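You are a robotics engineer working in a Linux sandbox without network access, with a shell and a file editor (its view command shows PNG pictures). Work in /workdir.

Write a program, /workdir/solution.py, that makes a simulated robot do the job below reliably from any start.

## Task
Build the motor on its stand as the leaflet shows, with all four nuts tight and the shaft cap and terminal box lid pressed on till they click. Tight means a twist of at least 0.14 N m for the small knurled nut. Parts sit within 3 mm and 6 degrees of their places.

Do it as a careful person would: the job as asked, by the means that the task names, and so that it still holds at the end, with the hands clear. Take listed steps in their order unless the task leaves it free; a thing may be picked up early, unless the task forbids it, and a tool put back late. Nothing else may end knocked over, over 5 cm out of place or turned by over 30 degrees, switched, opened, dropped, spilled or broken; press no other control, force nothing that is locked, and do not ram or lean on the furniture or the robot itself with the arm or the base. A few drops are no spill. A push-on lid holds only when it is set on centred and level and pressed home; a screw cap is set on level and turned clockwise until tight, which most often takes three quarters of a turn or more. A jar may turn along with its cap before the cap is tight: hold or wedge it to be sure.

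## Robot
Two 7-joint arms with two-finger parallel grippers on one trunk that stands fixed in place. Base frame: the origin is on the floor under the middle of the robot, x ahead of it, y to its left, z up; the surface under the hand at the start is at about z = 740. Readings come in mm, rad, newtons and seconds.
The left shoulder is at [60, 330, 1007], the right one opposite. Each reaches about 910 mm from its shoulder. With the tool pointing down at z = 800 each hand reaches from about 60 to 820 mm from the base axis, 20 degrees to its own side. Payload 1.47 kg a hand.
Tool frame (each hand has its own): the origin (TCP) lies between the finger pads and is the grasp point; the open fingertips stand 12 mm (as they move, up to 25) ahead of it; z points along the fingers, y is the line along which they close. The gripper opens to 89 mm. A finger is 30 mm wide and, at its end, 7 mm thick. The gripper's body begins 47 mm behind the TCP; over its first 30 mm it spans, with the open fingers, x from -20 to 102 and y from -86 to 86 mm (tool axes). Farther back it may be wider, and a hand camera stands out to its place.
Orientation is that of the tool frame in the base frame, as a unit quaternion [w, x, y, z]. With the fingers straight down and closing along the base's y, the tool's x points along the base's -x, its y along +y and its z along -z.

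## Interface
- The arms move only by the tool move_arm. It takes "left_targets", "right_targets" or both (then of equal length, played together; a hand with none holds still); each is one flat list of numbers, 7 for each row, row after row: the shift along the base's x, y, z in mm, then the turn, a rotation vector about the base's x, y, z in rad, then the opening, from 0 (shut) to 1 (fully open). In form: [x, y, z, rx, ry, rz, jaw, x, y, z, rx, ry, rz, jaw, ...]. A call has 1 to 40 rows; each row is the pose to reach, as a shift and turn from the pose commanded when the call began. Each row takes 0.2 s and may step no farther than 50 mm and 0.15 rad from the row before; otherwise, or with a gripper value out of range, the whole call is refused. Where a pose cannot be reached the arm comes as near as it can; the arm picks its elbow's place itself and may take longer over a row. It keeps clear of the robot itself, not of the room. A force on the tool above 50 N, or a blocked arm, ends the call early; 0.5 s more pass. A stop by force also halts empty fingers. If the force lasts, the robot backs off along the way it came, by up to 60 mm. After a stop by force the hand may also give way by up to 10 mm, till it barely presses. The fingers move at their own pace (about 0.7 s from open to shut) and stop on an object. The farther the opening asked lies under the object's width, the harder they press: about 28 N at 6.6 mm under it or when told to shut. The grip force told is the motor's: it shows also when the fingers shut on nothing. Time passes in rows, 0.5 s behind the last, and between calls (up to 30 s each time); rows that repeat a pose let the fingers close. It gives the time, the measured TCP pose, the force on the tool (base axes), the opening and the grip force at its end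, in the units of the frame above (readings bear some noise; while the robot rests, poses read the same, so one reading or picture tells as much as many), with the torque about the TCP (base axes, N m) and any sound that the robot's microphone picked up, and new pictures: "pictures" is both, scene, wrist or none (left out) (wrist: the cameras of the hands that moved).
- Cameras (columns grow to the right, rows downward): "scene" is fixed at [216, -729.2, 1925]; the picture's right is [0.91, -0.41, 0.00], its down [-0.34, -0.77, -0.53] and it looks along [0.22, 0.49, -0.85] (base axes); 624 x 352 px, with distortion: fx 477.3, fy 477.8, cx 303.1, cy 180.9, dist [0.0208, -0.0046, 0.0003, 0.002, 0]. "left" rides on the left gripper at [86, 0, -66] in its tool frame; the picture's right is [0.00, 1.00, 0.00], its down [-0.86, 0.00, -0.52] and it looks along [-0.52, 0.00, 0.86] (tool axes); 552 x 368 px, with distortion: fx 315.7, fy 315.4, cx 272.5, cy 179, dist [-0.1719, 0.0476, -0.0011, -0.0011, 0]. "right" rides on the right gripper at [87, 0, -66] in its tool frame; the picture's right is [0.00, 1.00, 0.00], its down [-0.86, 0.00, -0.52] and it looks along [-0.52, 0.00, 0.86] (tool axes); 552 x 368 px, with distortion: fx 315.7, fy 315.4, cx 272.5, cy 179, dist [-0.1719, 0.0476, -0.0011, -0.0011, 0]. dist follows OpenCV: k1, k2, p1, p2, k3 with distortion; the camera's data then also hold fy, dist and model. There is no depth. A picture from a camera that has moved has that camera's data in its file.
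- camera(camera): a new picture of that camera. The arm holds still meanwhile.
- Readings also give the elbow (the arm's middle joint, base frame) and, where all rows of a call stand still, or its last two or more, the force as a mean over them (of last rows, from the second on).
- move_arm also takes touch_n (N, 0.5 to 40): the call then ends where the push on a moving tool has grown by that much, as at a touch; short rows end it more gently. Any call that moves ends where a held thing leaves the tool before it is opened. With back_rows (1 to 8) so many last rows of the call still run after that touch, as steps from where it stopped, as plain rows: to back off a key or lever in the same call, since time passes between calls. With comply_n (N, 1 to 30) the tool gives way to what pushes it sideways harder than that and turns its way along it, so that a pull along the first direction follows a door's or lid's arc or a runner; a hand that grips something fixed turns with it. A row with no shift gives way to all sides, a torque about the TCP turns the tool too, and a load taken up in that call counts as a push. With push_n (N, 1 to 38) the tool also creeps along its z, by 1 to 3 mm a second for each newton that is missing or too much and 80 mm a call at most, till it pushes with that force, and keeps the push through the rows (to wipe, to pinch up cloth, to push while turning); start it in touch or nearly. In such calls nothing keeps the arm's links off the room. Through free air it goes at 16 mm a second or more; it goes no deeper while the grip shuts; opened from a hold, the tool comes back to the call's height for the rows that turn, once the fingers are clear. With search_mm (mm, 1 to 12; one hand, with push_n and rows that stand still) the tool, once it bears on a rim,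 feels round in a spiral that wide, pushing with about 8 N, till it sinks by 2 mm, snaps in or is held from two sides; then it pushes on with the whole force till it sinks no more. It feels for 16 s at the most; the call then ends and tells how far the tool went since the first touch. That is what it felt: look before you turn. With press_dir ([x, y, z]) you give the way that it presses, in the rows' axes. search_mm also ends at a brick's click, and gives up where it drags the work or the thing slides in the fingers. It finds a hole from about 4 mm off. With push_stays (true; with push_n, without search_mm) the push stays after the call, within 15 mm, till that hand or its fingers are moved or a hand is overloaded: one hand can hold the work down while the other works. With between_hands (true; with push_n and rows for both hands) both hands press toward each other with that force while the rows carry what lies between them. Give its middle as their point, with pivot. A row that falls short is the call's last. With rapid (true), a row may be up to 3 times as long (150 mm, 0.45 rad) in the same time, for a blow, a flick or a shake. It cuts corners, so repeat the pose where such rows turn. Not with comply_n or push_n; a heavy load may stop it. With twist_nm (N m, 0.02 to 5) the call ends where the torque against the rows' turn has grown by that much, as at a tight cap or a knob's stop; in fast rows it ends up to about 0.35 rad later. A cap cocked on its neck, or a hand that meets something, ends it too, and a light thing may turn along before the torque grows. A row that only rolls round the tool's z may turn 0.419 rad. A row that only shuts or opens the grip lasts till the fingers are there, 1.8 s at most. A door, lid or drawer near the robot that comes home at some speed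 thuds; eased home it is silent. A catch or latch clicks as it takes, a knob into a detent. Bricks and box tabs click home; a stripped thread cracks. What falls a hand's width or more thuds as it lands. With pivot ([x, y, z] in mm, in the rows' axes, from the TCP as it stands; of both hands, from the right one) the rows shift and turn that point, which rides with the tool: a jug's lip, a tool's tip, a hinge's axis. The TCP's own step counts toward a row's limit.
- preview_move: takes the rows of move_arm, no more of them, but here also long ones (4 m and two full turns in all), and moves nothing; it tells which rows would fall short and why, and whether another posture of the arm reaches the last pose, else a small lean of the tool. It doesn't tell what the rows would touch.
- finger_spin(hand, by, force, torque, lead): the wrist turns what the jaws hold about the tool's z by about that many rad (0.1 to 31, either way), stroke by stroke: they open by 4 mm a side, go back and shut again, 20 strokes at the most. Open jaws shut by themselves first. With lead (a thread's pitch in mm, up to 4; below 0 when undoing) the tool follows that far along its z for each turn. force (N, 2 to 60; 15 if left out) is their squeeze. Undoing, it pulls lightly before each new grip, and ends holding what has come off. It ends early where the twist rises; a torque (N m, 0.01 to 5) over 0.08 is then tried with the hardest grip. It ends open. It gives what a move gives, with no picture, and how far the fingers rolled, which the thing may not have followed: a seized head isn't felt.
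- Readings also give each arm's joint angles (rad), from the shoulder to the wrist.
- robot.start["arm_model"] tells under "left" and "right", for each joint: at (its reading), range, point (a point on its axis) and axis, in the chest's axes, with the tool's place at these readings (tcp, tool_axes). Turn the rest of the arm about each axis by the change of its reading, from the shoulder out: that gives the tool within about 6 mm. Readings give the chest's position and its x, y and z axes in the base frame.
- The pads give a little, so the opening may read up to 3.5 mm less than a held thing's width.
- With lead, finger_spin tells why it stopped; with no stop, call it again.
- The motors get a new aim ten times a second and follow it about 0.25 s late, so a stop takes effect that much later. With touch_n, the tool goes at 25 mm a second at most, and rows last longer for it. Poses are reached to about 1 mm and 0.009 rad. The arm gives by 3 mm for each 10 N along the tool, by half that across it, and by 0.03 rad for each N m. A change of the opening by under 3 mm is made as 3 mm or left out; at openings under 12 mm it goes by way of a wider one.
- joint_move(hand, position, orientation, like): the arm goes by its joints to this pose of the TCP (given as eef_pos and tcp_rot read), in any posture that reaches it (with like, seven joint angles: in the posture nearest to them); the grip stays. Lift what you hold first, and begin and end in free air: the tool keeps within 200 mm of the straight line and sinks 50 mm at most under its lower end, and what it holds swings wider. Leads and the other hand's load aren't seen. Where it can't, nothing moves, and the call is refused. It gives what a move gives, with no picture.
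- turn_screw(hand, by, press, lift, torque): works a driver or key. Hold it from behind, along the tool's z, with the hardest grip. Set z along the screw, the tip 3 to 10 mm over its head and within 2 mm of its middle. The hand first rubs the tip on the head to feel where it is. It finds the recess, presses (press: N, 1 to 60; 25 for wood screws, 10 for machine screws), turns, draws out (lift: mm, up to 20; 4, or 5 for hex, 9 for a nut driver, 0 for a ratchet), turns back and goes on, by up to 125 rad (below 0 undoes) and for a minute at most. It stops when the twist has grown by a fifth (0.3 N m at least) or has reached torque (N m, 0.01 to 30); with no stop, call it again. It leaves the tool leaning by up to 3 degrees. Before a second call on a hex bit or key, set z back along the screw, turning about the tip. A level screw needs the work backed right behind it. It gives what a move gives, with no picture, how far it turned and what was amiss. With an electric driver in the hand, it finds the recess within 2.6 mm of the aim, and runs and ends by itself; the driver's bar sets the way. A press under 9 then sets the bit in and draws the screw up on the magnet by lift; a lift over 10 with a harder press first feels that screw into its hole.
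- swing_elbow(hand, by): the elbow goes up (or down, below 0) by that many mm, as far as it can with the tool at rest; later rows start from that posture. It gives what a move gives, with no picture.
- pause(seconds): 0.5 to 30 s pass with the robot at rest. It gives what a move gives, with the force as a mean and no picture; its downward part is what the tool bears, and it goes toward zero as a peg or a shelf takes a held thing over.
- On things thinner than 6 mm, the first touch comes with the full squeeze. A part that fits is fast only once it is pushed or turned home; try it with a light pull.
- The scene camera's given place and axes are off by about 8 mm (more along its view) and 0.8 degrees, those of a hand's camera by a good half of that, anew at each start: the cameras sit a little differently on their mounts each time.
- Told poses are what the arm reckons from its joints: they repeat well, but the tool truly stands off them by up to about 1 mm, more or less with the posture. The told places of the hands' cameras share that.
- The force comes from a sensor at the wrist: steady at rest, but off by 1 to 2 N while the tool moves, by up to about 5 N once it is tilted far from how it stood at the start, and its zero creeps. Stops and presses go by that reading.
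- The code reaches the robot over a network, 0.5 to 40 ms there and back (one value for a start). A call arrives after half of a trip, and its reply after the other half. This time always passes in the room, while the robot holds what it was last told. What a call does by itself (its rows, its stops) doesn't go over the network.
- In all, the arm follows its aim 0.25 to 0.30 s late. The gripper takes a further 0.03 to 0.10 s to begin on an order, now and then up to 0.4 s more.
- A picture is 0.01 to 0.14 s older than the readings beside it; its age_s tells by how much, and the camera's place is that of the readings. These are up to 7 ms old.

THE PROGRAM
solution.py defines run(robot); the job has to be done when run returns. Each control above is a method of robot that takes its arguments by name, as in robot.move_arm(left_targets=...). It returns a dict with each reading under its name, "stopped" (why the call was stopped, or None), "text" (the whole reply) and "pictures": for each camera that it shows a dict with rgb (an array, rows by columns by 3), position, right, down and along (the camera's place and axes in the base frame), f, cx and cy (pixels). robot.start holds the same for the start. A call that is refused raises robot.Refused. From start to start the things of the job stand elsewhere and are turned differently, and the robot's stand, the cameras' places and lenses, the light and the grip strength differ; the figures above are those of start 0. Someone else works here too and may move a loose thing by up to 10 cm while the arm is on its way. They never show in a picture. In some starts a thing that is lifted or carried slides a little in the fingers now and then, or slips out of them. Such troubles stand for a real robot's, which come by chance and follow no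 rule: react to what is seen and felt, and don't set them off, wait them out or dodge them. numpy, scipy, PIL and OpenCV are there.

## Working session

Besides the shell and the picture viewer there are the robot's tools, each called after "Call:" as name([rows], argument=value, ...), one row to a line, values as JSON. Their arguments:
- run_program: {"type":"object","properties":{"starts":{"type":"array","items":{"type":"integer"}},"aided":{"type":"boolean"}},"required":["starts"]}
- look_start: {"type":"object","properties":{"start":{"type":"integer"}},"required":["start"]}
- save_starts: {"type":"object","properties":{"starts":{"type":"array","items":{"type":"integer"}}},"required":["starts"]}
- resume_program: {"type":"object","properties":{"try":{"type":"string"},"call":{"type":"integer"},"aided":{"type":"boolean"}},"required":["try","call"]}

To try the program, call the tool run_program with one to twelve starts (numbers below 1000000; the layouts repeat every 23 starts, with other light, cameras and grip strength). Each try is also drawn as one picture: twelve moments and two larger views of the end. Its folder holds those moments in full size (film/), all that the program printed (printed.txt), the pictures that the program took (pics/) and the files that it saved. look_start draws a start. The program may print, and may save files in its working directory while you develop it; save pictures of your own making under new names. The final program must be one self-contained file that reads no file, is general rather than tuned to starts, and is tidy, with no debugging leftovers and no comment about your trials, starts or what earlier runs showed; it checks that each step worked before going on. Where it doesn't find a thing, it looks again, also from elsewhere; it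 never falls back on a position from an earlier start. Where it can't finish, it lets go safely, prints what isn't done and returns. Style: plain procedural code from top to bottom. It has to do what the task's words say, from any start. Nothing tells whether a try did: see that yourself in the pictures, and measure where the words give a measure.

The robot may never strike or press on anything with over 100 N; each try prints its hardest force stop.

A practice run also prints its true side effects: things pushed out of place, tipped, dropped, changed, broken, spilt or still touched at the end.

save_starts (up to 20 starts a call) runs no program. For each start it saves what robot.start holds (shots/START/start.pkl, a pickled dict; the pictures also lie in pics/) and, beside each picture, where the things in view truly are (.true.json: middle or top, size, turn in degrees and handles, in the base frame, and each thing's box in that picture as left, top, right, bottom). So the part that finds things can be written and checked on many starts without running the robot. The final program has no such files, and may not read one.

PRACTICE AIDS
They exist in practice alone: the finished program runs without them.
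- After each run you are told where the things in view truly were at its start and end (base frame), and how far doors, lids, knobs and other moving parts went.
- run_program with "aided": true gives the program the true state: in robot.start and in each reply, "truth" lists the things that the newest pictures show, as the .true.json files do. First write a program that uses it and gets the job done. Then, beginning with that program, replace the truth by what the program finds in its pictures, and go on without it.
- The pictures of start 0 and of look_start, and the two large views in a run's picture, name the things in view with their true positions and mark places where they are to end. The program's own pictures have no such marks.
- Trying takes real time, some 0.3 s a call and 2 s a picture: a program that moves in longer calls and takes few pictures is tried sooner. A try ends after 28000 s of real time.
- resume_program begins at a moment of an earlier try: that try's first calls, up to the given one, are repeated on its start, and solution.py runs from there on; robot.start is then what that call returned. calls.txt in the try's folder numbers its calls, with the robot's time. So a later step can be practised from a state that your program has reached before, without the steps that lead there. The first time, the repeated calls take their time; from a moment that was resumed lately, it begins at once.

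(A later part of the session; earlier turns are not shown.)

```bash
cd /workdir; cat src/70_planning.py src/80_handling.py
```

```text
# ---------------------------------------------------------------- choosing a hand and its pose

RELAY_COST = 60.0
# The hand slants this far each way with its fingertips on the table: a quarter turn in all.
LEANED_BACK, LEANED_OVER = 30, -60


@lru_cache(maxsize=None)
def hand_points(gap):
    """Points in layers through the fingers, the gripper's body with its camera, and the wrist."""
    side = gap / 2 + 42
    solids = finger_model(gap) + [box(-24, 24, -side, side, 0, -47), box(20, 104, -48, 48, 0, -47)]
    solids += [box(88, 112, -30, 30, 0, -75)]
    solids += [box(-x, x, -y, y, 0, z) for z in (-80, -120, -170, -220) for x, y in ((46, 24), (24, 56))]
    return np.vstack([grid(*[np.linspace(a, b, int((b - a) / 12) + 2) for a, b in (size[0:2], size[2:4])], size[5:])
                      for _, _, size in solids])


def obstacles(things):
    """Two maps of the heights to stay above: with a narrow berth, and with a wide one."""
    heights = np.maximum(state["others"], heights_of(things, 2))
    return [ndimage.maximum_filter(heights + extra * (heights > 0), size) for size, extra in ((3, 4), (9, 12))]


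def crowding(points, maps):
    """How deep points lie in the obstacles."""
    heights = np.maximum(points[:, 2] - TABLE, 0)
    narrow, wide = (np.clip(cells_at(plan, points) - heights, 0, 20).sum() for plan in maps)
    return 12 * np.sqrt(narrow) + np.sqrt(wide)


def carrying_way(name, place):
    """Places along a way that keeps a carried part over the bare table as far as it can, and how bad a fall
    would be at each."""
    hand, cells = hands[name], state["cells"]
    risk = 1.0 + 10 * ((apart(cells, shoulder(name)) > 700) | (SIDE[name] * cells[..., 1] < -240))
    for area, weight, fade in ((heights_of(built_things(), 0) > 0, 7, 15), (pockets(22), 7, 15),
                               (heights_of(loose_things(), 0) > 0, 2, 15), (~state["bare"], 8, 30)):
        room = ndimage.distance_transform_edt(~area) * CELL - half_height(hand["kind"], 90)
        risk += weight * np.exp(-np.maximum(room, 0) / fade)
    stops = plan_points((hand["p"] + place) / 2, abs(hand["p"] - place)[:2] / 2 + 170, 36.0).reshape(-1, 3)
    stops = np.vstack([hand["p"], place, stops])
    cost = sum(cells_at(risk, stops[:, None] * t + stops * (1 - t)) for t in np.linspace(0.025, 0.975, 20)) / 20
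    cost = cost * apart(stops[:, None], stops) + 30 * (1 - np.eye(len(stops)))
    corners = stops[[0, *np.unravel_index((cost[0][:, None] + cost + cost[1]).argmin(), cost.shape), 1]]
    places = resample(corners, np.r_[0, np.cumsum(apart(corners[1:], corners[:-1]) + 1e-6)], 200)
    return places, cells_at(risk, places)


def carrying_heights(name, poses):
    """How high the TCP has to be, at each pose of a way, for the hand and its part to pass over everything."""
    hand = hands[name]
    rim = outline(with_all_edges(MODEL[hand["kind"]]), (1e3, 0, 0))[0]
    points = np.vstack([hand_points(round(hand["gap"])), rim @ hand["held"][1].T + hand["held"][0]])
    built = ndimage.maximum_filter(heights_of(built_things(), 2), 5) + 6
    plan = np.maximum(np.maximum(obstacles(loose_things())[1], built), 26) + TABLE + 8
    heights = []
    for pose in poses:
        turned = points @ tool_axes(*pose[3:]).T
        heights.append((cells_at(plan, turned + pose[:3]) - turned[:, 2]).max())
    heights[0], heights[-1] = max(heights[0], poses[0][2]), max(heights[-1], poses[-1][2])
    return heights


def tool_place(tips, yaw, pitch, gap):
    """Where the TCP is when the fingertips are at this place."""
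    return tips - tip_reach(gap) * tool_axes(yaw, pitch)[:, 2]


def awkward(name, tips, yaw, pitch, gap, lift, maps):
    """How bad it is to go down to this pose from lift above it."""
    place = tool_place(tips, yaw, pitch, gap)
    points = hand_points(gap) @ tool_axes(yaw, pitch).T + place
    wrist = place - 247 * tool_axes(yaw, pitch)[:, 2]
    cramped = max(0, 230 - apart(wrist, shoulder(name))) + max(0, 240 - wrist[0]) if abs(pitch) > 20 else 0
    return 8 * strain(name, place + (0, 0, lift), yaw, pitch) + crowding(points, maps) + cramped


def turning(name, place, yaw):
    """A small cost for turning the wrist from where it is."""
    hand = hands[name]
    return abs(yaw - bearing(name, place) - hand["yaw"] + bearing(name, hand["p"])) / 30


def way_in(name, step, pitch, maps):
    """How awkward it is for this hand to set the step's part in, and its best yaw for that."""
    part = PARTS[step.kind]
    low = step.seat + 6 * (step.kind == "nut")
    tips = placed_at(step, low + part.tips)[0]
    yaws = [wrist_yaw(name, tips, heading(state["stand"][1][:, 0]) + yaw) for yaw in step.yaws]
    yaws = yaws or [bearing(name, tips) + 184 * SIDE[name] + STROKE / 2]
    return min((awkward(name, tips, yaw, pitch, part.width + 7, step.hover - low, maps) + turning(name, tips, yaw), yaw)
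               for yaw in yaws)


def open_gap(kind):
    return min(PARTS[kind].width + 10, FULL_GAP)


def grip_tips(kind, pose, yaw, pitch):
    """Where the fingertips go to take a loose part. Slanted, they hold it nearer to their lower corner."""
    size, axes = PARTS[kind], tool_axes(yaw, pitch)
    tips = pose[0] + (pose[1][:, 2] * size.waist + 5 * axes[:, 2] if tilt_of(pose) else (0, 0, size.tips))
    if on_support(kind, pose):
        return tips
    slope = abs(axes[2, 0])
    lowest = spot_under(kind, pose)[2] + 15 * slope + (-1.5 if kind == "washer" else 0.8)
    if slope > 0.05:
        tips = tips + axes[:, 0] * np.sign(axes[2, 0]) * np.clip((lowest - tips[2]) / slope, 0, 9)
    return np.r_[tips[:2], max(tips[2], lowest)]


def grips_for(kind, pose):
    """The yaws and pitches that suit a part, each with the cost of its slant. A fallen part is taken
    so slanted that a quarter turn of the hand rights it, or else straight, to be laid elsewhere first."""
    if tilt_of(pose) == 180:
        return [(yaw, pitch, 100 * (pitch == 0)) for yaw in ANY for pitch in (LEANED_OVER, LEANED_BACK, 0)]
    if tilt_of(pose) == 90:
        top = heading(pose[1][:, 2])
        grips = [(top, LEANED_OVER, 0), (top + 180, LEANED_BACK, 30)]
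        return grips if kind == "rotor" else grips + [(top, 0, 100), (top + 180, 0, 100)]
    yaws, pitches = QUARTERS if kind in SQUARE else ANY, range(-20, 21, 5)
    if kind == "washer":
        yaws, pitches = ((80, 90, 100, 260, 270, 280), pitches) if on_support(kind, pose) else (ANY, (-8, 8))
    return [(heading(pose[1][:, 0]) + yaw, pitch, 1.5 * abs(pitch)) for yaw in yaws for pitch in pitches]


def grasp_cost(name, kind, pose, yaw, pitch, maps):
    tips = grip_tips(kind, pose, yaw, pitch)
    distance = np.linalg.norm(tips - shoulder(name))
    return awkward(name, tips, yaw, pitch, open_gap(kind), 55, maps) + turning(name, tips, yaw) + distance / 50


def plan_grasp(part, step):
    """The hand, yaw and pitch to take a part with, and whether that hand can set it in so."""
    kind, pose = part["kind"], part["pose"]
    at_stand, at_part = obstacles(loose_things(part)), obstacles(loose_things(part) + built_things())
    relay = {"rotor": np.inf, "washer": 5 * RELAY_COST}.get(kind, RELAY_COST)
    relay += min(way_in(name, step, 0, at_stand)[0] for name in hands)
    options = []
    for name in hands:
        setting = {}
        for yaw, pitch, slant in grips_for(kind, pose):
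            level = pitch + 90 * np.sign(-pitch) if tilt_of(pose) else pitch
            if level not in setting:
                fits = abs(level) <= PARTS[kind].pitch and (kind == "rotor" or not tilt_of(pose))
                setting[level] = way_in(name, step, level, at_stand)[0] if fits else np.inf
            yaw = wrist_yaw(name, pose[0], yaw)
            missed = sum(abs(wrap(yaw - a, 180)) < 25 and abs(pitch - b) < 25 for a, b in part["missed"])
            cost = grasp_cost(name, kind, pose, yaw, pitch, at_part) + slant + 50 * missed ** 2
            options.append((cost + min(setting[level], relay), name, yaw, pitch, setting[level] <= relay))
    return min(options)[1:]


def free_spots(name, step, maps):
    """(cost, spot) for spots on the table that this hand reaches, and the hand that is to set the part in."""
    at_stand = obstacles(loose_things())
    setter = min(hands, key=lambda other: way_in(other, step, 0, at_stand)[0] - 20 * (other == name))
    cells = state["cells"]
    room = ndimage.distance_transform_edt((maps[0] == 0) & state["bare"]) * CELL - PARTS[step.kind].radius
    cost = 400 / np.clip(room, 0.1, 70) + apart(cells, hands[name]["p"]) / 150
    for other in (name, setter):
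        cost += np.maximum(abs(apart(cells, shoulder(other)) - 490) - 170, 0)
        cost += np.maximum(-SIDE[other] * cells[..., 1] - 220, 0)
    return [(-score, spot) for score, spot in peaks_of(-cost, cells, -np.inf, 15)[:6]]


def plan_set_down(name, step, pitch):
    """The pose in which to put the held part aside, so that it can be taken again, and the hand's yaw for that."""
    kind, held = step.kind, hands[name]["held"]
    maps = obstacles(loose_things() + built_things())
    if kind == "rotor":
        spots = [(0, pose[0]) for model, pose in state["supports"] if model is MODEL["rotor holder"]][-1:]
    else:
        spots = free_spots(name, step, maps)
    options = []
    for cost, spot in spots:
        for yaw in (wrist_yaw(name, spot, yaw) for yaw in ANY):
            axes = tool_axes(yaw, pitch)
            tilt = tilt_of((spot, axes @ held[1]))
            pose = resting(kind, spot, tilt, heading((axes @ held[1])[:, 2 if tilt == 90 else 0]))
            tips = pose[0] - axes @ held[0] + tip_reach(PARTS[kind].width) * axes[:, 2]
            total = cost + awkward(name, tips, yaw, pitch, open_gap(kind), 55, maps) + turning(name, spot, yaw)
            if tilt == 90:
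                total += min(grasp_cost(name, kind, pose, wrist_yaw(name, spot, a), b, maps) + slant
                             for a, b, slant in grips_for(kind, pose)[:2])
            options.append((total, yaw, pose))
    if not options:
        raise Trouble("there is no place to put the %s down" % kind)
    _, yaw, pose = min(options, key=lambda option: option[0])
    return pose, yaw


# ---------------------------------------------------------------- taking the parts

def approach(step):
    """Brings a hand over the step's part, and looks until the part lies where the hand expects it."""
    kind = step.kind
    for _ in range(7):
        if not any(part["kind"] == kind for part in state["parts"]):
            look_everywhere(kind)
        parts = [part for part in state["parts"] if part["kind"] == kind]
        if not parts:
            break
        part = min(parts, key=lambda part: apart(part["pose"][0], placed_at(step)[0]) * (1 + len(part["missed"])))
        if not parts[-1]["missed"] and parts[-1].get("put aside"):
            part = parts[-1]
        name, yaw, pitch, direct = plan_grasp(part, step)
        make_room(name)
        gap, spot = open_gap(kind) if kind == "stator" else 60, spot_under(kind, part["pose"])
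        above = np.r_[grip_tips(kind, part["pose"], yaw, pitch)[:2], spot[2] + height_of(part) + 32 + abs(pitch) / 4]
        part["missed"].append((yaw, pitch))
        travel(name, within_reach(name, tool_place(above, yaw, pitch, gap), yaw, pitch), yaw, pitch, gap)
        part["missed"].pop()
        pose, quality = identify(snap(name), kind, spot, 12, part["pose"])
        if quality < 0.2:
            forget_part(part)
            look_near(kind, spot)
            continue
        off, turned = np.linalg.norm(pose[0] - part["pose"][0]), np.degrees(turn_vector(pose[1] @ part["pose"][1].T))
        part["pose"] = pose
        if off < 5 and np.linalg.norm(turned) < 8:
            return part, name, yaw + turned[2], pitch, direct
    raise Trouble("the %s wasn't found" % kind)


def height_of(part):
    return 2 * half_height(part["kind"], tilt_of(part["pose"]))


def grasp(name, part, yaw, pitch):
    """Goes down round a loose part by touch, grips it and lifts it."""
    hand, kind, pose = hands[name], part["kind"], part["pose"]
    size, spot = PARTS[kind], spot_under(kind, pose)
    tips = grip_tips(kind, pose, yaw, pitch)
    place = tool_place(tips, yaw, pitch, size.width)
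    move(name, gap=open_gap(kind))
    settle(name, place + (0, 0, spot[2] + height_of(part) + 10 + abs(pitch) / 4 - tips[2]), yaw, pitch)
    if not move(name, [(place, yaw, pitch)], touch_n=6)["stopped"] and hand["p"][2] > place[2] + 1:
        move(name, [(place, yaw, pitch)], touch_n=6)
    part["missed"].append((yaw, pitch))
    if hand["p"][2] > place[2] + 3:
        rise(name, 40)
        look_near(kind, spot)
        raise Trouble("the fingers met something beside the %s" % kind)
    if kind == "washer" and not on_support(kind, pose):
        move(name, rest=5, push_n=16)
        reply = move(name, gap=size.width - 3, rest=5, push_n=16)
    else:
        reply = move(name, gap=size.width - size.squeeze, rest=2)
    if not -4 < hand["gap"] - size.width < 2.2 or reply[name + "_gripper_force"] < 1.5:
        raise Trouble("the fingers didn't get hold of the %s" % kind)
    place, axes = compose(invert((hand["p"], hand["R"])), pose)
    hand.update(held=(place * (1, 0, 1), axes), kind=kind)
    forget_part(part)
    if on_support(kind, pose):
        state["supports"].append((MODEL[SUPPORT[kind][0]], pose))
    rise(name, 55 if kind == "rotor" else 25)


def level_pitch(name):
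    """The pitch at which the held part is upright."""
    up = hands[name]["held"][1][:, 2]
    return np.degrees(np.arctan2(-up[0], -up[2]))


def place_for(name, foot, yaw, pitch):
    """Where the TCP is when the held part's foot is at this place."""
    return foot - tool_axes(yaw, pitch) @ hands[name]["held"][0]


def foot_height(name):
    return held_pose(name)[0][2] - TABLE


def lower(name, z, push):
    """Lowers the held part toward z till it meets something, allowing for the arm's give. Gives its foot's height."""
    check_hold(name, shift(name, (0, 0, z - 4 - 0.8 * push - foot_height(name)), touch_n=push, step=4))
    return foot_height(name)


def open_fingers(name):
    move(name, gap=hands[name]["gap"] + 8, rest=2)


def set_down(name, step):
    """Puts the held part aside, to be taken again: upright if the hand can slant so far, else on its side."""
    level = level_pitch(name)
    pitches = [level + turned for turned in (0, -90, 90, -180, 180)]
    pitch = next(pitch for pitch in pitches if LEANED_OVER - 3 < pitch < LEANED_BACK + 3)
    pose, yaw = plan_set_down(name, step, pitch)
    above, z = 55 if step.kind == "rotor" else 30, pose[0][2] - TABLE
    travel(name, place_for(name, pose[0] + (0, 0, above), yaw, pitch), yaw, pitch)
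    settle(name, place_for(name, pose[0] + (0, 0, above - 4), yaw, pitch), yaw, pitch)
    if lower(name, z - 5, 4) > z + 24:
        raise Trouble("the %s can't be put down" % step.kind)
    open_fingers(name)
    hands[name]["held"] = None
    note_part(step.kind, pose)
    state["parts"][-1]["put aside"] = True
    rise(name, above + 10)


# ---------------------------------------------------------------- setting the parts in

def measure_hold(name, view):
    """Finds the part in the fingers anew: where it was gripped, or else slid down and swung round."""
    hand = hands[name]
    kind, level = hand["kind"], rz(hand["yaw"])
    model, pivot, square, long = MODEL[kind], PARTS[kind].tips + 3, kind in SQUARE, kind == "rotor"
    expected = compose(view["tool"], hand["held"])
    pose, share = fit([view], model, expected, (0.1 if long else 0.7, 0.3, 0.1, 0, 0, square), (), level, pivot)
    swings = np.arange(-45, 46) if long else np.arange(-24, 25, 12)
    slid = search(view, model, expected, grid([0], [0], np.arange(-15, 5, 0.5), [0], swings, [0]), level, pivot)
    slid, slid_share = fit([view], model, slid, (0.2, 0.3, 1, 0, 0.5, square), (), level, pivot)
    swung = not long and lean_of(expected[1].T @ slid[1]) > 6
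    if slid_share > max(share + 0.2 - 0.06 * apart(pose[0], expected[0]), 0.55 * swung):
        pose = slid
    hand["held"] = compose(invert(view["tool"]), pose)
    if swung and pose is slid:
        raise Trouble("the %s has swung round in the fingers" % kind)


def follow_stand(view, others):
    """Fits the stand's pose anew, for this hand and posture. Gives the share of its edges that were found."""
    steps = np.arange(-4, 4.1)
    crept = search(view, MODEL["stand"], state["stand"], grid(steps, steps, [0], [0], [0], steps / 2), others=others)
    (stand, share), (crept, crept_share) = (fit([view], MODEL["stand"], pose, (1, 1, 0, 0, 0, 0.5), others)
                                            for pose in (state["stand"], crept))
    state["stand"] = crept if crept_share > share + 0.08 else stand
    return max(share, crept_share)


def find_stand_again(name):
    """Looks from high up for a stand that has been moved."""
    for turned in (30, 150):
        view, old = look_at(name, state["stand"][0] + (0, 0, 55), 400, turned, -12), state["stand"]
        for size, angle, blur in ((110, 32, 2.5), (12, 6, 1.0)):
            steps = np.linspace(-size, size, 45)
            moves = grid(steps, steps, [0], [0], [0], np.linspace(-angle, angle, 11))
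            state["stand"] = search(view, MODEL["stand"], state["stand"], moves, others=motor(), blur=blur)
        if follow_stand(view, motor()) > 0.4:
            return
        state["stand"] = old
    raise Trouble("the stand wasn't found")


def line_up(name, step):
    """Brings the held part over its place, looks at both, and lines them up."""
    hand = hands[name]
    for _ in range(4):
        pitch = level_pitch(name)
        yaw = way_in(name, step, pitch, obstacles(loose_things()))[1]
        travel(name, place_for(name, placed_at(step, step.hover + 3)[0], yaw, pitch), yaw, pitch)
        view = snap(name)
        measure_hold(name, view)
        if follow_stand(view, motor() + [(MODEL[step.kind], held_pose(name))]) < 0.31:
            find_stand_again(name)
        elif abs(level_pitch(name) - pitch) < 6:
            break
    else:
        raise Trouble("the %s can't be lined up" % step.kind)
    if step.kind in SQUARE:
        yaw = hand["yaw"] + wrap(heading(state["stand"][1][:, 0]) - heading(held_pose(name)[1][:, 0]), 90)
    if step.kind == "rotor":
        pitch = level_pitch(name)
    settle(name, place_for(name, placed_at(step, step.hover - 4)[0], yaw, pitch), yaw, pitch)


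def feel_in(name, step, sidestep):
    """Lowers the held part by touch. Where it meets a rim, tries again sidestep mm to each side."""
    hand = hands[name]
    middle = hand["p"]
    for angle in range(0, 420 if sidestep else 1, 60):
        if angle:
            rise(name, 5)
            aside = np.r_[middle[:2], hand["p"][2]] + rz(angle) @ (sidestep, 0, 0)
            settle(name, aside, hand["yaw"], hand["pitch"])
        if lower(name, step.seat, step.push) < step.caught or state["fast"]:
            return True
    return False


def press_home(name, step):
    """Pushes a part that is in the rest of its way, as hard as the grip allows."""
    if step.kind in FASTENED:
        for push in (12, 20):
            if not state["fast"]:
                lower(name, step.seat, push)
    elif foot_height(name) > step.seat + 2:
        lower(name, step.seat, 2 * step.push)


def start_thread(name, step):
    """Gives the nut its first turn under a light push. True if it then holds against a pull."""
    check_hold(name, roll(name, -STROKE, push_n=4))
    start = foot_height(name)
    reply = shift(name, (0, 0, 8), touch_n=6, step=1)
    check_hold(name, reply)
    return bool(reply["stopped"]) and foot_height(name) < min(start + 2.5, step.caught + 1.5)


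def screw_down(name, step):
    """Runs the nut down its stud stroke by stroke, and tightens it."""
    hand, width = hands[name], PARTS["nut"].width
    for stroke in range(11):
        roll(name, STROKE, before=width + 8.5)
        if stroke == 0:
            settle(name, tool_place(placed_at(step, 123.5)[0], 0, 0, width), hand["yaw"], 0)
        if roll(name, -STROKE, before=width - 3.6, twist_nm=0.08)["stopped"]:
            break
    for torque in (0.22, 0.22, 0.18):
        if "torque" in (call("finger_spin", hand=name, by=6.0, lead=1.0, torque=torque)["stopped"] or ""):
            state["fast"] = True
            break
    hand["jaw"] = hand["gap"] / FULL_GAP


def tamp(name, step):
    """Presses a part that was let go above its seat down with the fingertips, till it lies flush or clicks."""
    hand, fastened = hands[name], step.kind in FASTENED
    gap, yaw, pitch = 4 if fastened else 14, hand["yaw"], hand["pitch"]
    top = np.r_[state["released"][1][:2], TABLE + step.seat + PARTS[step.kind].height]
    flush = tool_place(top, yaw, pitch, gap)
    for push in (8, 16, 30):
        move(name, [(flush + (0, 0, 14), yaw, pitch)], step=15)
        move(name, gap=gap)
        move(name, [(flush - (0, 0, 4 + 0.8 * push), yaw, pitch)], touch_n=push, step=4)
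        if state["fast"] if fastened else hand["p"][2] < flush[2] + 1.5:
            break
    rise(name, 12)
    move(name, gap=open_gap(step.kind))


def set_in(name, step):
    """Lowers the held part into its place, makes it fast and lets go of it."""
    for sidestep in (0, 0, 1.6, 3.0):
        line_up(name, step)
        if feel_in(name, step, sidestep) and (step.kind != "nut" or start_thread(name, step)):
            break
        rise(name, step.hover - foot_height(name))
    else:
        raise Trouble("the %s doesn't go in" % step.kind)
    if step.kind == "nut":
        release(name)
        screw_down(name, step)
        open_fingers(name)
        return
    press_home(name, step)
    loose = not state["fast"] if step.kind in FASTENED else step.kind == "bearing" and foot_height(name) > step.seat + 2
    release(name)
    open_fingers(name)
    if loose:
        tamp(name, step)


def find_in_place(name, step):
    """Looks at the step's place from above. Gives the part's pose there, if any, and whether that is its seat."""
    hand, part, model = hands[name], PARTS[step.kind], MODEL[step.kind]
    tips = placed_at(step, max(step.hover + part.tips, step.seat + part.height + 25))[0]
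    yaw, pitch = hand["yaw"], hand["pitch"]
    travel(name, within_reach(name, tool_place(tips, yaw, pitch, hand["gap"]), yaw, pitch), yaw, pitch, within=np.inf)
    view, goal, others, square = snap(name), placed_at(step), built_things(), step.kind in SQUARE
    follow_stand(view, motor() + [(model, goal)])
    goal = placed_at(step)
    share = fit([view], model, goal, (0.5, 0.5, 0.3, 0, 0, 2 * square), others)[1]
    aside = np.arange(-6, 7, 1.5) if step.hover < 100 else [0]
    pose = search(view, model, goal, grid(aside, aside, np.arange(2, step.hover - step.seat - 9, 0.7), [0], [0], [0]),
                  others=others)
    pose, high_share = fit([view], model, pose, (0.3, 0.3, 2, 3, 3, 2 * square), others)
    if high_share > max(share + 0.15, 0.72 if step.kind == "washer" else 0.4) and pose[0][2] > goal[0][2] + 3:
        return pose, False
    return (goal, True) if share > 0.25 or step.kind == "washer" else (None, False)


def out_of_reach():
    """By how much the farthest place that needs an upright hand lies beyond both arms' reach."""
    places = [placed_at(step, step.hover + PARTS[step.kind].tips + 28)[0]
              for step in STEPS if not PARTS[step.kind].pitch]
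    return max(min(stretch(name, place, 0, 0) for name in hands) for place in places) - REACH


def slide_stand(name, way):
    """Takes the empty stand by its bearing seat, with one finger behind it, and slides it along way."""
    hand, stand = hands[name], state["stand"]
    across = heading(way) + wrap(heading(stand[1][:, 0]) - heading(way), 90)
    yaw = min((wrist_yaw(name, stand[0], across + side) for side in (90, -90)),
              key=lambda yaw: strain(name, stand[0], yaw, 0) + turning(name, stand[0], yaw))
    make_room(name)
    travel(name, tool_place(stand[0] + (0, 0, 100), yaw, 0, 40), yaw, 0, 46)
    if follow_stand(snap(name), ()) < 0.4:
        return
    settle(name, tool_place(state["stand"][0] + (0, 0, 72), yaw, 0, 40), yaw, 0)
    if not shift(name, (0, 0, -21), touch_n=8)["stopped"]:
        move(name, gap=25, rest=2)
        start = hand["p"]
        shift(name, way, touch_n=38, step=4)
        state["stand"] = state["stand"][0] + (hand["p"] - start) * (1, 1, 0), state["stand"][1]
        move(name, gap=46, rest=2)
    rise(name, 50)


def draw_stand_near():
    """Where the far studs are out of reach, slides the stand toward an arm, by 4 cm at the most."""
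    home, free = state["stand"][0], obstacles(loose_things())[0]
    name = min(hands, key=lambda name: apart(home, shoulder(name)))
    inward = unit((shoulder(name) - home) * (1, 1, 0))
    for _ in range(3):
        (place, axes), beyond = state["stand"], out_of_reach()
        if beyond < 3:
            break
        base = grid(np.linspace(-100, 100, 41), np.linspace(-65, 65, 27), [0]) @ axes.T + place
        ways = [home + length * rz(angle) @ inward - place
                for length, angle in grid(range(6, 41, 2), range(-30, 31, 10))]
        slide_stand(name, min(ways, key=lambda way: 10 * abs(beyond + 10 - way @ inward)
                              + crowding(base + way, [free, 0 * free])))
        if follow_stand(snap(name), ()) < 0.45:
            find_stand_again(name)
```

```bash
cd /workdir; cat src/90_job.py src/dev.py; echo -----; cat tmp/t11.py; echo -----; cat tmp/t10.py; echo ----; cat tmp/inject.py; echo; cat tmp/rep.py
```

```text
# ---------------------------------------------------------------- the job

def free_hands(step):
    """After something went wrong: puts a held part aside, and draws empty fingers up and out."""
    for name, hand in hands.items():
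        if hand["held"]:
            set_down(name, step)
        elif hand["p"][2] < TABLE + OVERHEAD - 20:
            open_fingers(name)
            rise(name, 50)


def follow_up(step):
    """Sees to a part that has left a hand, on purpose or not. True if it sits fast in its place."""
    name, place = state["released"]
    pose, seated = find_in_place(name, step) if apart(place, placed_at(step)[0]) < 10 else (None, False)
    if seated and (state["fast"] or step.kind not in FASTENED):
        return True
    state["fast"] = False
    if pose and step.kind == "nut":
        yaw = way_in(name, step, 0, obstacles(loose_things()))[1] - STROKE
        travel(name, tool_place(placed_at(step, 145)[0], yaw, 0, 30), yaw, 0, 30)
        screw_down(name, step)
        open_fingers(name)
        return False
    state["released"] = None
    if pose:
        note_part(step.kind, (pose[0], rz(heading(pose[1][:, 0]))))
    else:
        look_near(step.kind, place)
    return False


def bring(step):
    """Takes the step's part to its place, or else to where it can be taken better."""
    part, name, yaw, pitch, direct = approach(step)
    grasp(name, part, yaw, pitch)
    if direct:
        set_in(name, step)
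    else:
        set_down(name, step)


def do_step(step):
    state.update(released=None, fast=False)
    troubles, pending = [], False
    for _ in range(36):
        try:
            if pending:
                free_hands(step)
            pending = False
            if not state["released"]:
                bring(step)
            elif follow_up(step):
                return
        except Trouble as trouble:
            troubles.append(trouble)
            pending = True
            if len(troubles) > 12 or str(troubles).count("wasn't found") > 1:
                raise
    raise Trouble("the %s didn't get into its place" % step.kind)


def begin(robot):
    state.clear()
    state.update(robot=robot, done=0, parts=[], supports=[], fast=False)
    for name in ("right", "left"):
        hands[name] = dict(offset=np.zeros(3), aim=tool_axes(0, 0), yaw=0.0, pitch=0.0, jaw=1.0, held=None,
                           mount=upright(0, 0, 0))
    read(robot.start)
    for name in hands:
        unwind(name)
    survey()
    draw_stand_near()


def run(robot):
    try:
        begin(robot)
        for step in STEPS[state["done"]:]:
            do_step(step)
            state["done"] += 1
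    except (Trouble, robot.Refused) as trouble:
        print("Not done: %s (%s)." % (", ".join(step.kind for step in STEPS[state["done"]:]), trouble))
        with suppress(Trouble, robot.Refused):
            free_hands(STEPS[state["done"]])
    for name in hands:
        with suppress(Trouble, robot.Refused):
            park(name)


# ---- development hooks
import pickle, os, sys, time, glob, traceback
np.set_printoptions(suppress=True, precision=1, linewidth=200)
cv2.setNumThreads(1)
DEV=dict(calls=0,truth=[],t=0.,wall=time.time(),n=0)
NAMES={'motor flange stand':'stand','preload washer':'washer','ball bearing':'bearing','fan motor stator':'stator','cage rotor':'rotor','brass spacer':'spacer','rear end shield':'shield','shaft seal':'seal','cooling fan':'fan','run capacitor':'capacitor','small knurled nut':'nut','terminal box lid':'lid','shaft cap':'cap'}
LOG=open('log.txt','w',buffering=1);os.makedirs('dbg',exist_ok=True)
def log(*a): print(f"[{DEV['calls']} t{DEV['t']:.0f} w{time.time()-DEV['wall']:.0f}]",*a,file=LOG)
def who(depth=2):
    f=sys._getframe(depth);out=[]
    while f and len(out)<2:
        n=f.f_code.co_name
        if n not in('call','move','shift','g','w','<listcomp>','<genexpr>','fit_','snap','snap_'): out.append(n)
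        f=f.f_back
    return '<'.join(out)
def extra(r):
    return ' | '.join(l for l in r['text'].split('\n') if not any(k in l for k in('_eef_pos','_tcp_rot','_joint angles','_elbow','chest','_force:','_ft_torque','_finger_gap','joints allow','time_s','mean force')))[:260]
class Wrap:
    def __init__(s, robot): s.r=robot; s.start=robot.start; s.Refused=robot.Refused
    def __getattr__(s, k):
        f=getattr(s.r,k)
        def g(**kw):
            try: r=f(**kw)
            except Exception as e: log('REFUSED',k,who(1),e,{a:np.round(b,2)[:14].tolist() for a,b in kw.items() if 'targets' in a});raise
            DEV['calls']+=1;DEV['t']=r.get('time_s',DEV['t'])
            if r.get('truth'): DEV['truth']=r['truth']
            if k!='camera':
                n=kw.get('hand') or ('left' if 'left_targets' in kw else 'right');p=np.array(r[n+'_eef_pos']);gap=r[n+'_finger_gap']
                read(r);log(n[0].upper(),who(1),k if k!='move_arm' else len(kw[n+'_targets'])//7,'p',p,f"tip {p[2]-TABLE-tip_reach(gap):.1f} yaw {hands[n]['yaw']:.0f}/{hands[n]['pitch']:.0f} gap {gap} {r[n+'_gripper_force']:.0f}N F",np.array(r[n+'_force']),'T',r[n+'_ft_torque'],'j1,7',np.array(r[n+'_joint angles'])[[0,6]],extra(r))
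            return r
        return g
def overlay(tag,view,model,pose,others):
    u=edges_in(view,model,pose,others)[1];sc=2
    im=cv2.resize(view['rgb'][:,:,::-1],None,fx=sc,fy=sc,interpolation=cv2.INTER_CUBIC)
    for q in u: cv2.circle(im,tuple(int(t) for t in ((q+.5)*sc-.5)*16),7,(0,255,255),-1,cv2.LINE_AA,4)
    DEV['n']+=1;cv2.imwrite(f"dbg/{DEV['calls']:04d}_{tag}_{DEV['n']}.jpg",im[::-1,::-1])
def kind_of(model): return next((k for k,m in MODEL.items() if m[0] is model[0]),'?')
def truth_near(kind,p):
    T=[t for t in DEV['truth'] if NAMES.get(t['name'])==kind]
    if not T: return ''
    t=min(T,key=lambda t:np.linalg.norm((t['centre']-p)[:2]))
    return f"TRUE-est {(t['centre']-p)[:2]} z {t['foot_top_z'][0]-TABLE:.0f} tilt {t['tilt']} yaw {t['yaw']}"
def show_pose(kind,v,out,pose):
    off=np.array([2.1,0,0])*(kind=='stand')
    return f"mv {(out[0]-pose[0])@v['tool'][1]} z {out[0][2]-TABLE:.1f} lean {lean_of(out[1]):.1f} yaw {heading(out[1][:,0]):.1f} at {out[0][:2]} "+truth_near(kind,(middle_of(kind,out) if kind in PARTS else out[0])+out[1]@off)
_fit=fit
def fit_(views,model,pose,spread,others=(),*a,**k):
    out,share=_fit(views,model,pose,spread,others,*a,**k);w=who(1);kind=kind_of(model)
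    if 'slide_to_fit' not in w:
        v=views[0]
        log(f"  fit {w} {kind} q {share:.2f} n {len(edges_in(v,model,out,others)[0])}",show_pose(kind,v,out,pose))
        if 'follow_stand' not in w: overlay(w.split('<')[0]+'_'+kind,v,model,out,others)
    return out,share
fit=fit_
_identify=identify
def identify(view,kind,spot,within,expected=None):
    out,q=_identify(view,kind,spot,within,expected)
    log(f"  identify {kind} q {q:.2f} col {colour_share(view,kind,out):.2f}",show_pose(kind,view,out,expected or (spot,None)))
    overlay('identify_'+kind,view,loose_model(kind,out),out,());return out,q
_snap=snap
def snap_(name):
    v=_snap(name);h=hands[name]
    pickle.dump(dict(view={k:x for k,x in v.items() if k not in('rgb','image')},png=cv2.imencode('.png',v['rgb'])[1],hand=h,truth=DEV['truth'],who=who(1),
        state={k:state.get(k) for k in('stand','done','parts','supports','fast','released')}),open(f"dbg/{DEV['calls']:04d}.pkl",'wb'))
    return v
snap=snap_
def traced(fn,show):
    def w(*a,**k):
        try: out=fn(*a,**k)
        except Trouble as e: log('!!',fn.__name__,'TROUBLE',e);raise
        log('**',fn.__name__,show(out,*a));return out
    return w
plan_grasp=traced(plan_grasp,lambda o,p,s:f"{p['kind']} {p['pose'][0]} -> {o[0]} {o[1]:.0f} {o[2]} {o[3]}")
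plan_set_down=traced(plan_set_down,lambda o,*a:f"{o[0][0]} tilt {tilt_of(o[0])} yaw {o[1]:.0f}")
calibrate=traced(calibrate,lambda o,n,*a:f"{n} {o[0][0]} {heading(o[0][1][:,0]):.1f} q {o[1]:.2f} {hands[n]['mount'][0]}")
find_stand=traced(find_stand,lambda o,*a:round(o[0],2))
add_parts=traced(add_parts,lambda o,*a:' '.join(f"{p['kind']}{p['pose'][0][:2].round()}" for p in state['parts'])+' MISSING '+str([k for k in PARTS if missing(k)]))
find_in_place=traced(find_in_place,lambda o,n,s:f"{s.kind} {o[0] and round(o[0][0][2]-TABLE,1)} {o[1]} fast {state['fast']}")
measure_hold=traced(measure_hold,lambda o,n,v:f"held {hands[n]['held'][0]} level {level_pitch(n):.1f}")
stray_spots=traced(stray_spots,lambda o,v,k,*a:f"{k} {[list(np.round(q)) for q in o[:5]]}")
lower=traced(lower,lambda o,n,z,f:f"{hands[n]['kind']} foot {o:.1f}")
start_thread=traced(start_thread,lambda o,n,s:f"{o} foot {foot_height(n):.1f}")
for _n in 'approach grasp set_in set_down free_hands follow_up look_near look_everywhere'.split(): globals()[_n]=traced(globals()[_n],lambda *a:'')
START=int(os.getcwd().split('_start')[-1])
if os.path.exists('/workdir/tmp/inject.py'): exec(open('/workdir/tmp/inject.py').read())
_tamp=tamp
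def tamp(name,step):
    snap(name);log('** before tamp',truth_near(step.kind,placed_at(step)[0]));_tamp(name,step)
find_stand_again=traced(find_stand_again,lambda *a:state['stand'][0])
_do_step=do_step
def do_step(step):
    pickle.dump(dict(hands=hands,state={k:v for k,v in state.items() if k!='robot'},calls=DEV['calls']),open(f"ck_{DEV['t']:.1f}.pkl",'wb'))
    if state['done']>=DEV.get('stop',99): raise SystemError('stop')
    log('=== STEP',state['done'],step.kind);_do_step(step)
_begin=begin
def begin(robot):
    if robot.start['time_s']<1: return _begin(robot)
    start=os.getcwd().split('_start')[-1]
    d=pickle.load(open(min(sorted(glob.glob(f"/workdir/runs/*_start{start}/ck_*.pkl")),key=lambda f:abs(float(f.split('ck_')[1][:-4])-robot.start['time_s'])),'rb'))
    hands.update(d['hands']);state.update(d['state'],robot=robot);DEV.update(calls=d['calls'],t=robot.start['time_s']);read(robot.start)
_run=run
def run(robot):
    try: _run(Wrap(robot))
    except SystemError: pass
    except Exception: log(traceback.format_exc());print('CRASH',traceback.format_exc()[-200:])
    log('END',state.get('done'))
-----
from t10 import *
import time,sys
def slopes_of(view,blur):
    if ('s',blur) not in view: view['s',blur]=np.gradient(cv2.GaussianBlur(view["image"], (0, 0), blur), axis=(1, 0))
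    return view['s',blur]
def ring_of(kind,n=24):
    colour, height, inner, outer = LOOKS[kind][0][0]
    a=np.linspace(0,2*np.pi,n,endpoint=False)
    return colour,np.c_[np.cos(a)*(inner+outer)/2,np.sin(a)*(inner+outer)/2,0*a+height-min(3,height/2)]
def msearch(views,kind,model,pose,moves,pivot,blur,others=()):
    centre=pose[0]+pivot*pose[1][:,2];turns=turn(np.radians(moves[:,3:]));shifts=moves[:,:3];tot=0
    colour,ring=ring_of(kind);ring=ring@pose[1].T+pose[0]
    for view in views:
        points,_,normals=edges_in(view,model,pose,others)
        if len(points)<12: continue
        e=len(points)//70+1;normals=normals[::e]
        mv=lambda P:project(view,(P-centre)@turns.transpose(0,2,1)+(centre+shifts)[:,None])
        px=mv(points[::e]);sl=slopes_of(view,blur)
        ch=np.linalg.norm(sum(sample(sl[k],px)*normals[:,k,None] for k in(0,1)),axis=2)
        px=mv(ring)
        tot=tot+(ch/(ch+4)).mean(1)*(0.3+sample(colour_map(view,colour),px).mean(1))*(1-sample(colour_map(view,'table'),px).mean(1))
    b=np.argmax(tot)
    return np.max(tot),(centre+shifts[b]+turns[b]@(pose[0]-centre),turns[b]@pose[1])
def any_way(views,kind,spot,rng):
    model=with_all_edges(MODEL[kind]);pivot=PARTS[kind].height/2;size=max(half_height(kind,90),pivot)
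    finds=[]
    for lean in range(0,181,30):
        for top in np.linspace(0,360,max(1,round(12*np.sin(np.radians(lean)))),endpoint=False):
            for spin in range(0,90 if kind in SQUARE else 1,30):
                R=rz(top)@turn([0,np.radians(lean),0])@rz(spin)
                z=(outline(model,(1e3,0,0))[0]-(0,0,pivot))@R[2]
                finds.append((0,(np.array(spot,float)+(0,0,size/2-z.min())-R[:,2]*pivot,R)))
    for keep,n,d,a,blur in ((200,1000,10+size/2,15,3),(40,1500,4+size/6,15,2),(16,1500,3,8,1)):
        moves=rng.uniform(-1,1,(n,6))*(d,d,d,a,a,a);moves[0]=0
        finds=sorted((msearch(views,kind,model,p,moves,pivot,blur) for _,p in finds[:keep]),key=lambda f:-f[0])
    out=[]
    for s,p in finds[:8]:
        p,q=fit(views,model,p,(3,3,3,6,6,6),(),np.eye(3),pivot)
        out.append((q*(0.3+0.7*np.mean([colour_share(v,kind,p) for v in views])),q,s,p))
    return sorted(out,key=lambda o:-o[0])
if __name__=='__main__':
    rows=[]
    for run,kind,calls,spot in CASES:
        V=[restore(f) for f in (f'/workdir/runs/{run}/dbg/{c:04d}.pkl' for c in calls) if os.path.exists(f)]
        views=[v for v,d in V];t=time.time()
        out=any_way(views,kind,spot,np.random.default_rng(0))
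        T=[(t_['centre'],t_['tilt']) for t_ in V[0][1]['truth'] if kind in t_['name'] and 'rest' not in t_['name']]
        print(kind,len(views),f'{time.time()-t:.0f}s',T)
        for q,sh,s,p in out[:4]: print(f'   q {q:.2f} share {sh:.2f} s {s:.2f}',middle_of(kind,p),f'lean {lean_of(p[1]):.0f} top {heading(p[1][:,2]):.0f}')
        ims=[];p=out[0][3]
        for v in views:
            u=project(v,middle_of(kind,p)[None])[0].astype(int)
            im=cv2.resize(cv2.copyMakeBorder(v['rgb'][:,:,::-1],200,200,200,200,0)[u[1]+100:u[1]+300,u[0]+100:u[0]+300],(300,300))
            for q in edges_in(v,with_all_edges(MODEL[kind]),p)[1]: cv2.circle(im,tuple(int(x) for x in (q-u+100.5)*1.5*16),8,(0,255,255),-1,cv2.LINE_AA,4)
            ims.append(im[::-1,::-1])
        rows.append(np.vstack((ims+[0*ims[0]]*3)[:3]))
    cv2.imwrite('/workdir/tmp/o.jpg',np.hstack(rows))
-----
from rep import *
import os
CASES=[('022_start201','stator',(183,185,186,188),(619,206,740)),('022_start202','shield',(167,168,169,171),(538,-28,740)),
('022_start205','stator',(90,91,92,93,95),(538,146,740)),('022_start204','washer',(48,49,50,51,54),(467,13,798)),('027_start214','lid',(445,447,449),(708,179,740))]
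if __name__=='__main__':
    rows=[]
    for run,kind,calls,spot in CASES:
        ims=[]
        for c in calls:
            f=f'/workdir/runs/{run}/dbg/{c:04d}.pkl'
            if not os.path.exists(f): continue
            v,d=restore(f);u=project(v,np.array([spot],float)+(0,0,20))[0].astype(int)
            im=cv2.copyMakeBorder(v['rgb'][:,:,::-1],200,200,200,200,0)[u[1]+100:u[1]+300,u[0]+100:u[0]+300][::-1,::-1]
            im=cv2.resize(im,(300,300));cv2.putText(im,str(c),(5,20),0,.6,(0,255,255),2);ims.append(im)
        ims=(ims+[0*ims[0]]*3)[:3];rows.append(np.vstack(ims))
    cv2.imwrite('/workdir/tmp/o.jpg',np.hstack(rows))
----
DROPS={211:[('washer',0.4),('seal',0.5),('lid',0.5)],
       212:[('fan',0.4),('nut',0.5),('capacitor',0.5)],
       213:[('bearing',0.5),('seal',.7),('cap',.5)],
       214:[('nut',.7),('lid',0.3),('capacitor',0.7)]}.get(START,[])
_travel=travel
def travel(name,place,yaw,pitch,gap=None,within=8.):
    h=hands[name]
    if h['held'] and any(k==h['kind'] for k,f in DROPS):
        k,f=next(d for d in DROPS if d[0]==h['kind']);DROPS.remove((k,f))
        R=route(name,place,yaw,pitch,25.)
        if R: move(name,R[:int(len(R)*f)+1],step=28)
        jaw=h['jaw'];log('INJECT TROUBLE drop',k)
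        move(name,gap=min(h['gap']+10,88.8),rest=2)
        check_hold(name,move(name,gap=jaw*FULL_GAP,rest=2))
    return _travel(name,place,yaw,pitch,gap,within)

from ds import *
np.set_printoptions(suppress=True,precision=2,linewidth=200)
g=lib(sorted(glob.glob('/workdir/src/[0-9]*.py')));globals().update({k:v for k,v in g.items() if not k.startswith('__')})
def restore(f):
    d=pickle.load(open(f,'rb'));v=d['view'];v['rgb']=cv2.imdecode(d['png'],1);v['image']=cv2.GaussianBlur(v['rgb'].astype(np.float32),(0,0),0.6)
    hands[v['name']]=d['hand'];state.update(d['state']);return v,d
```

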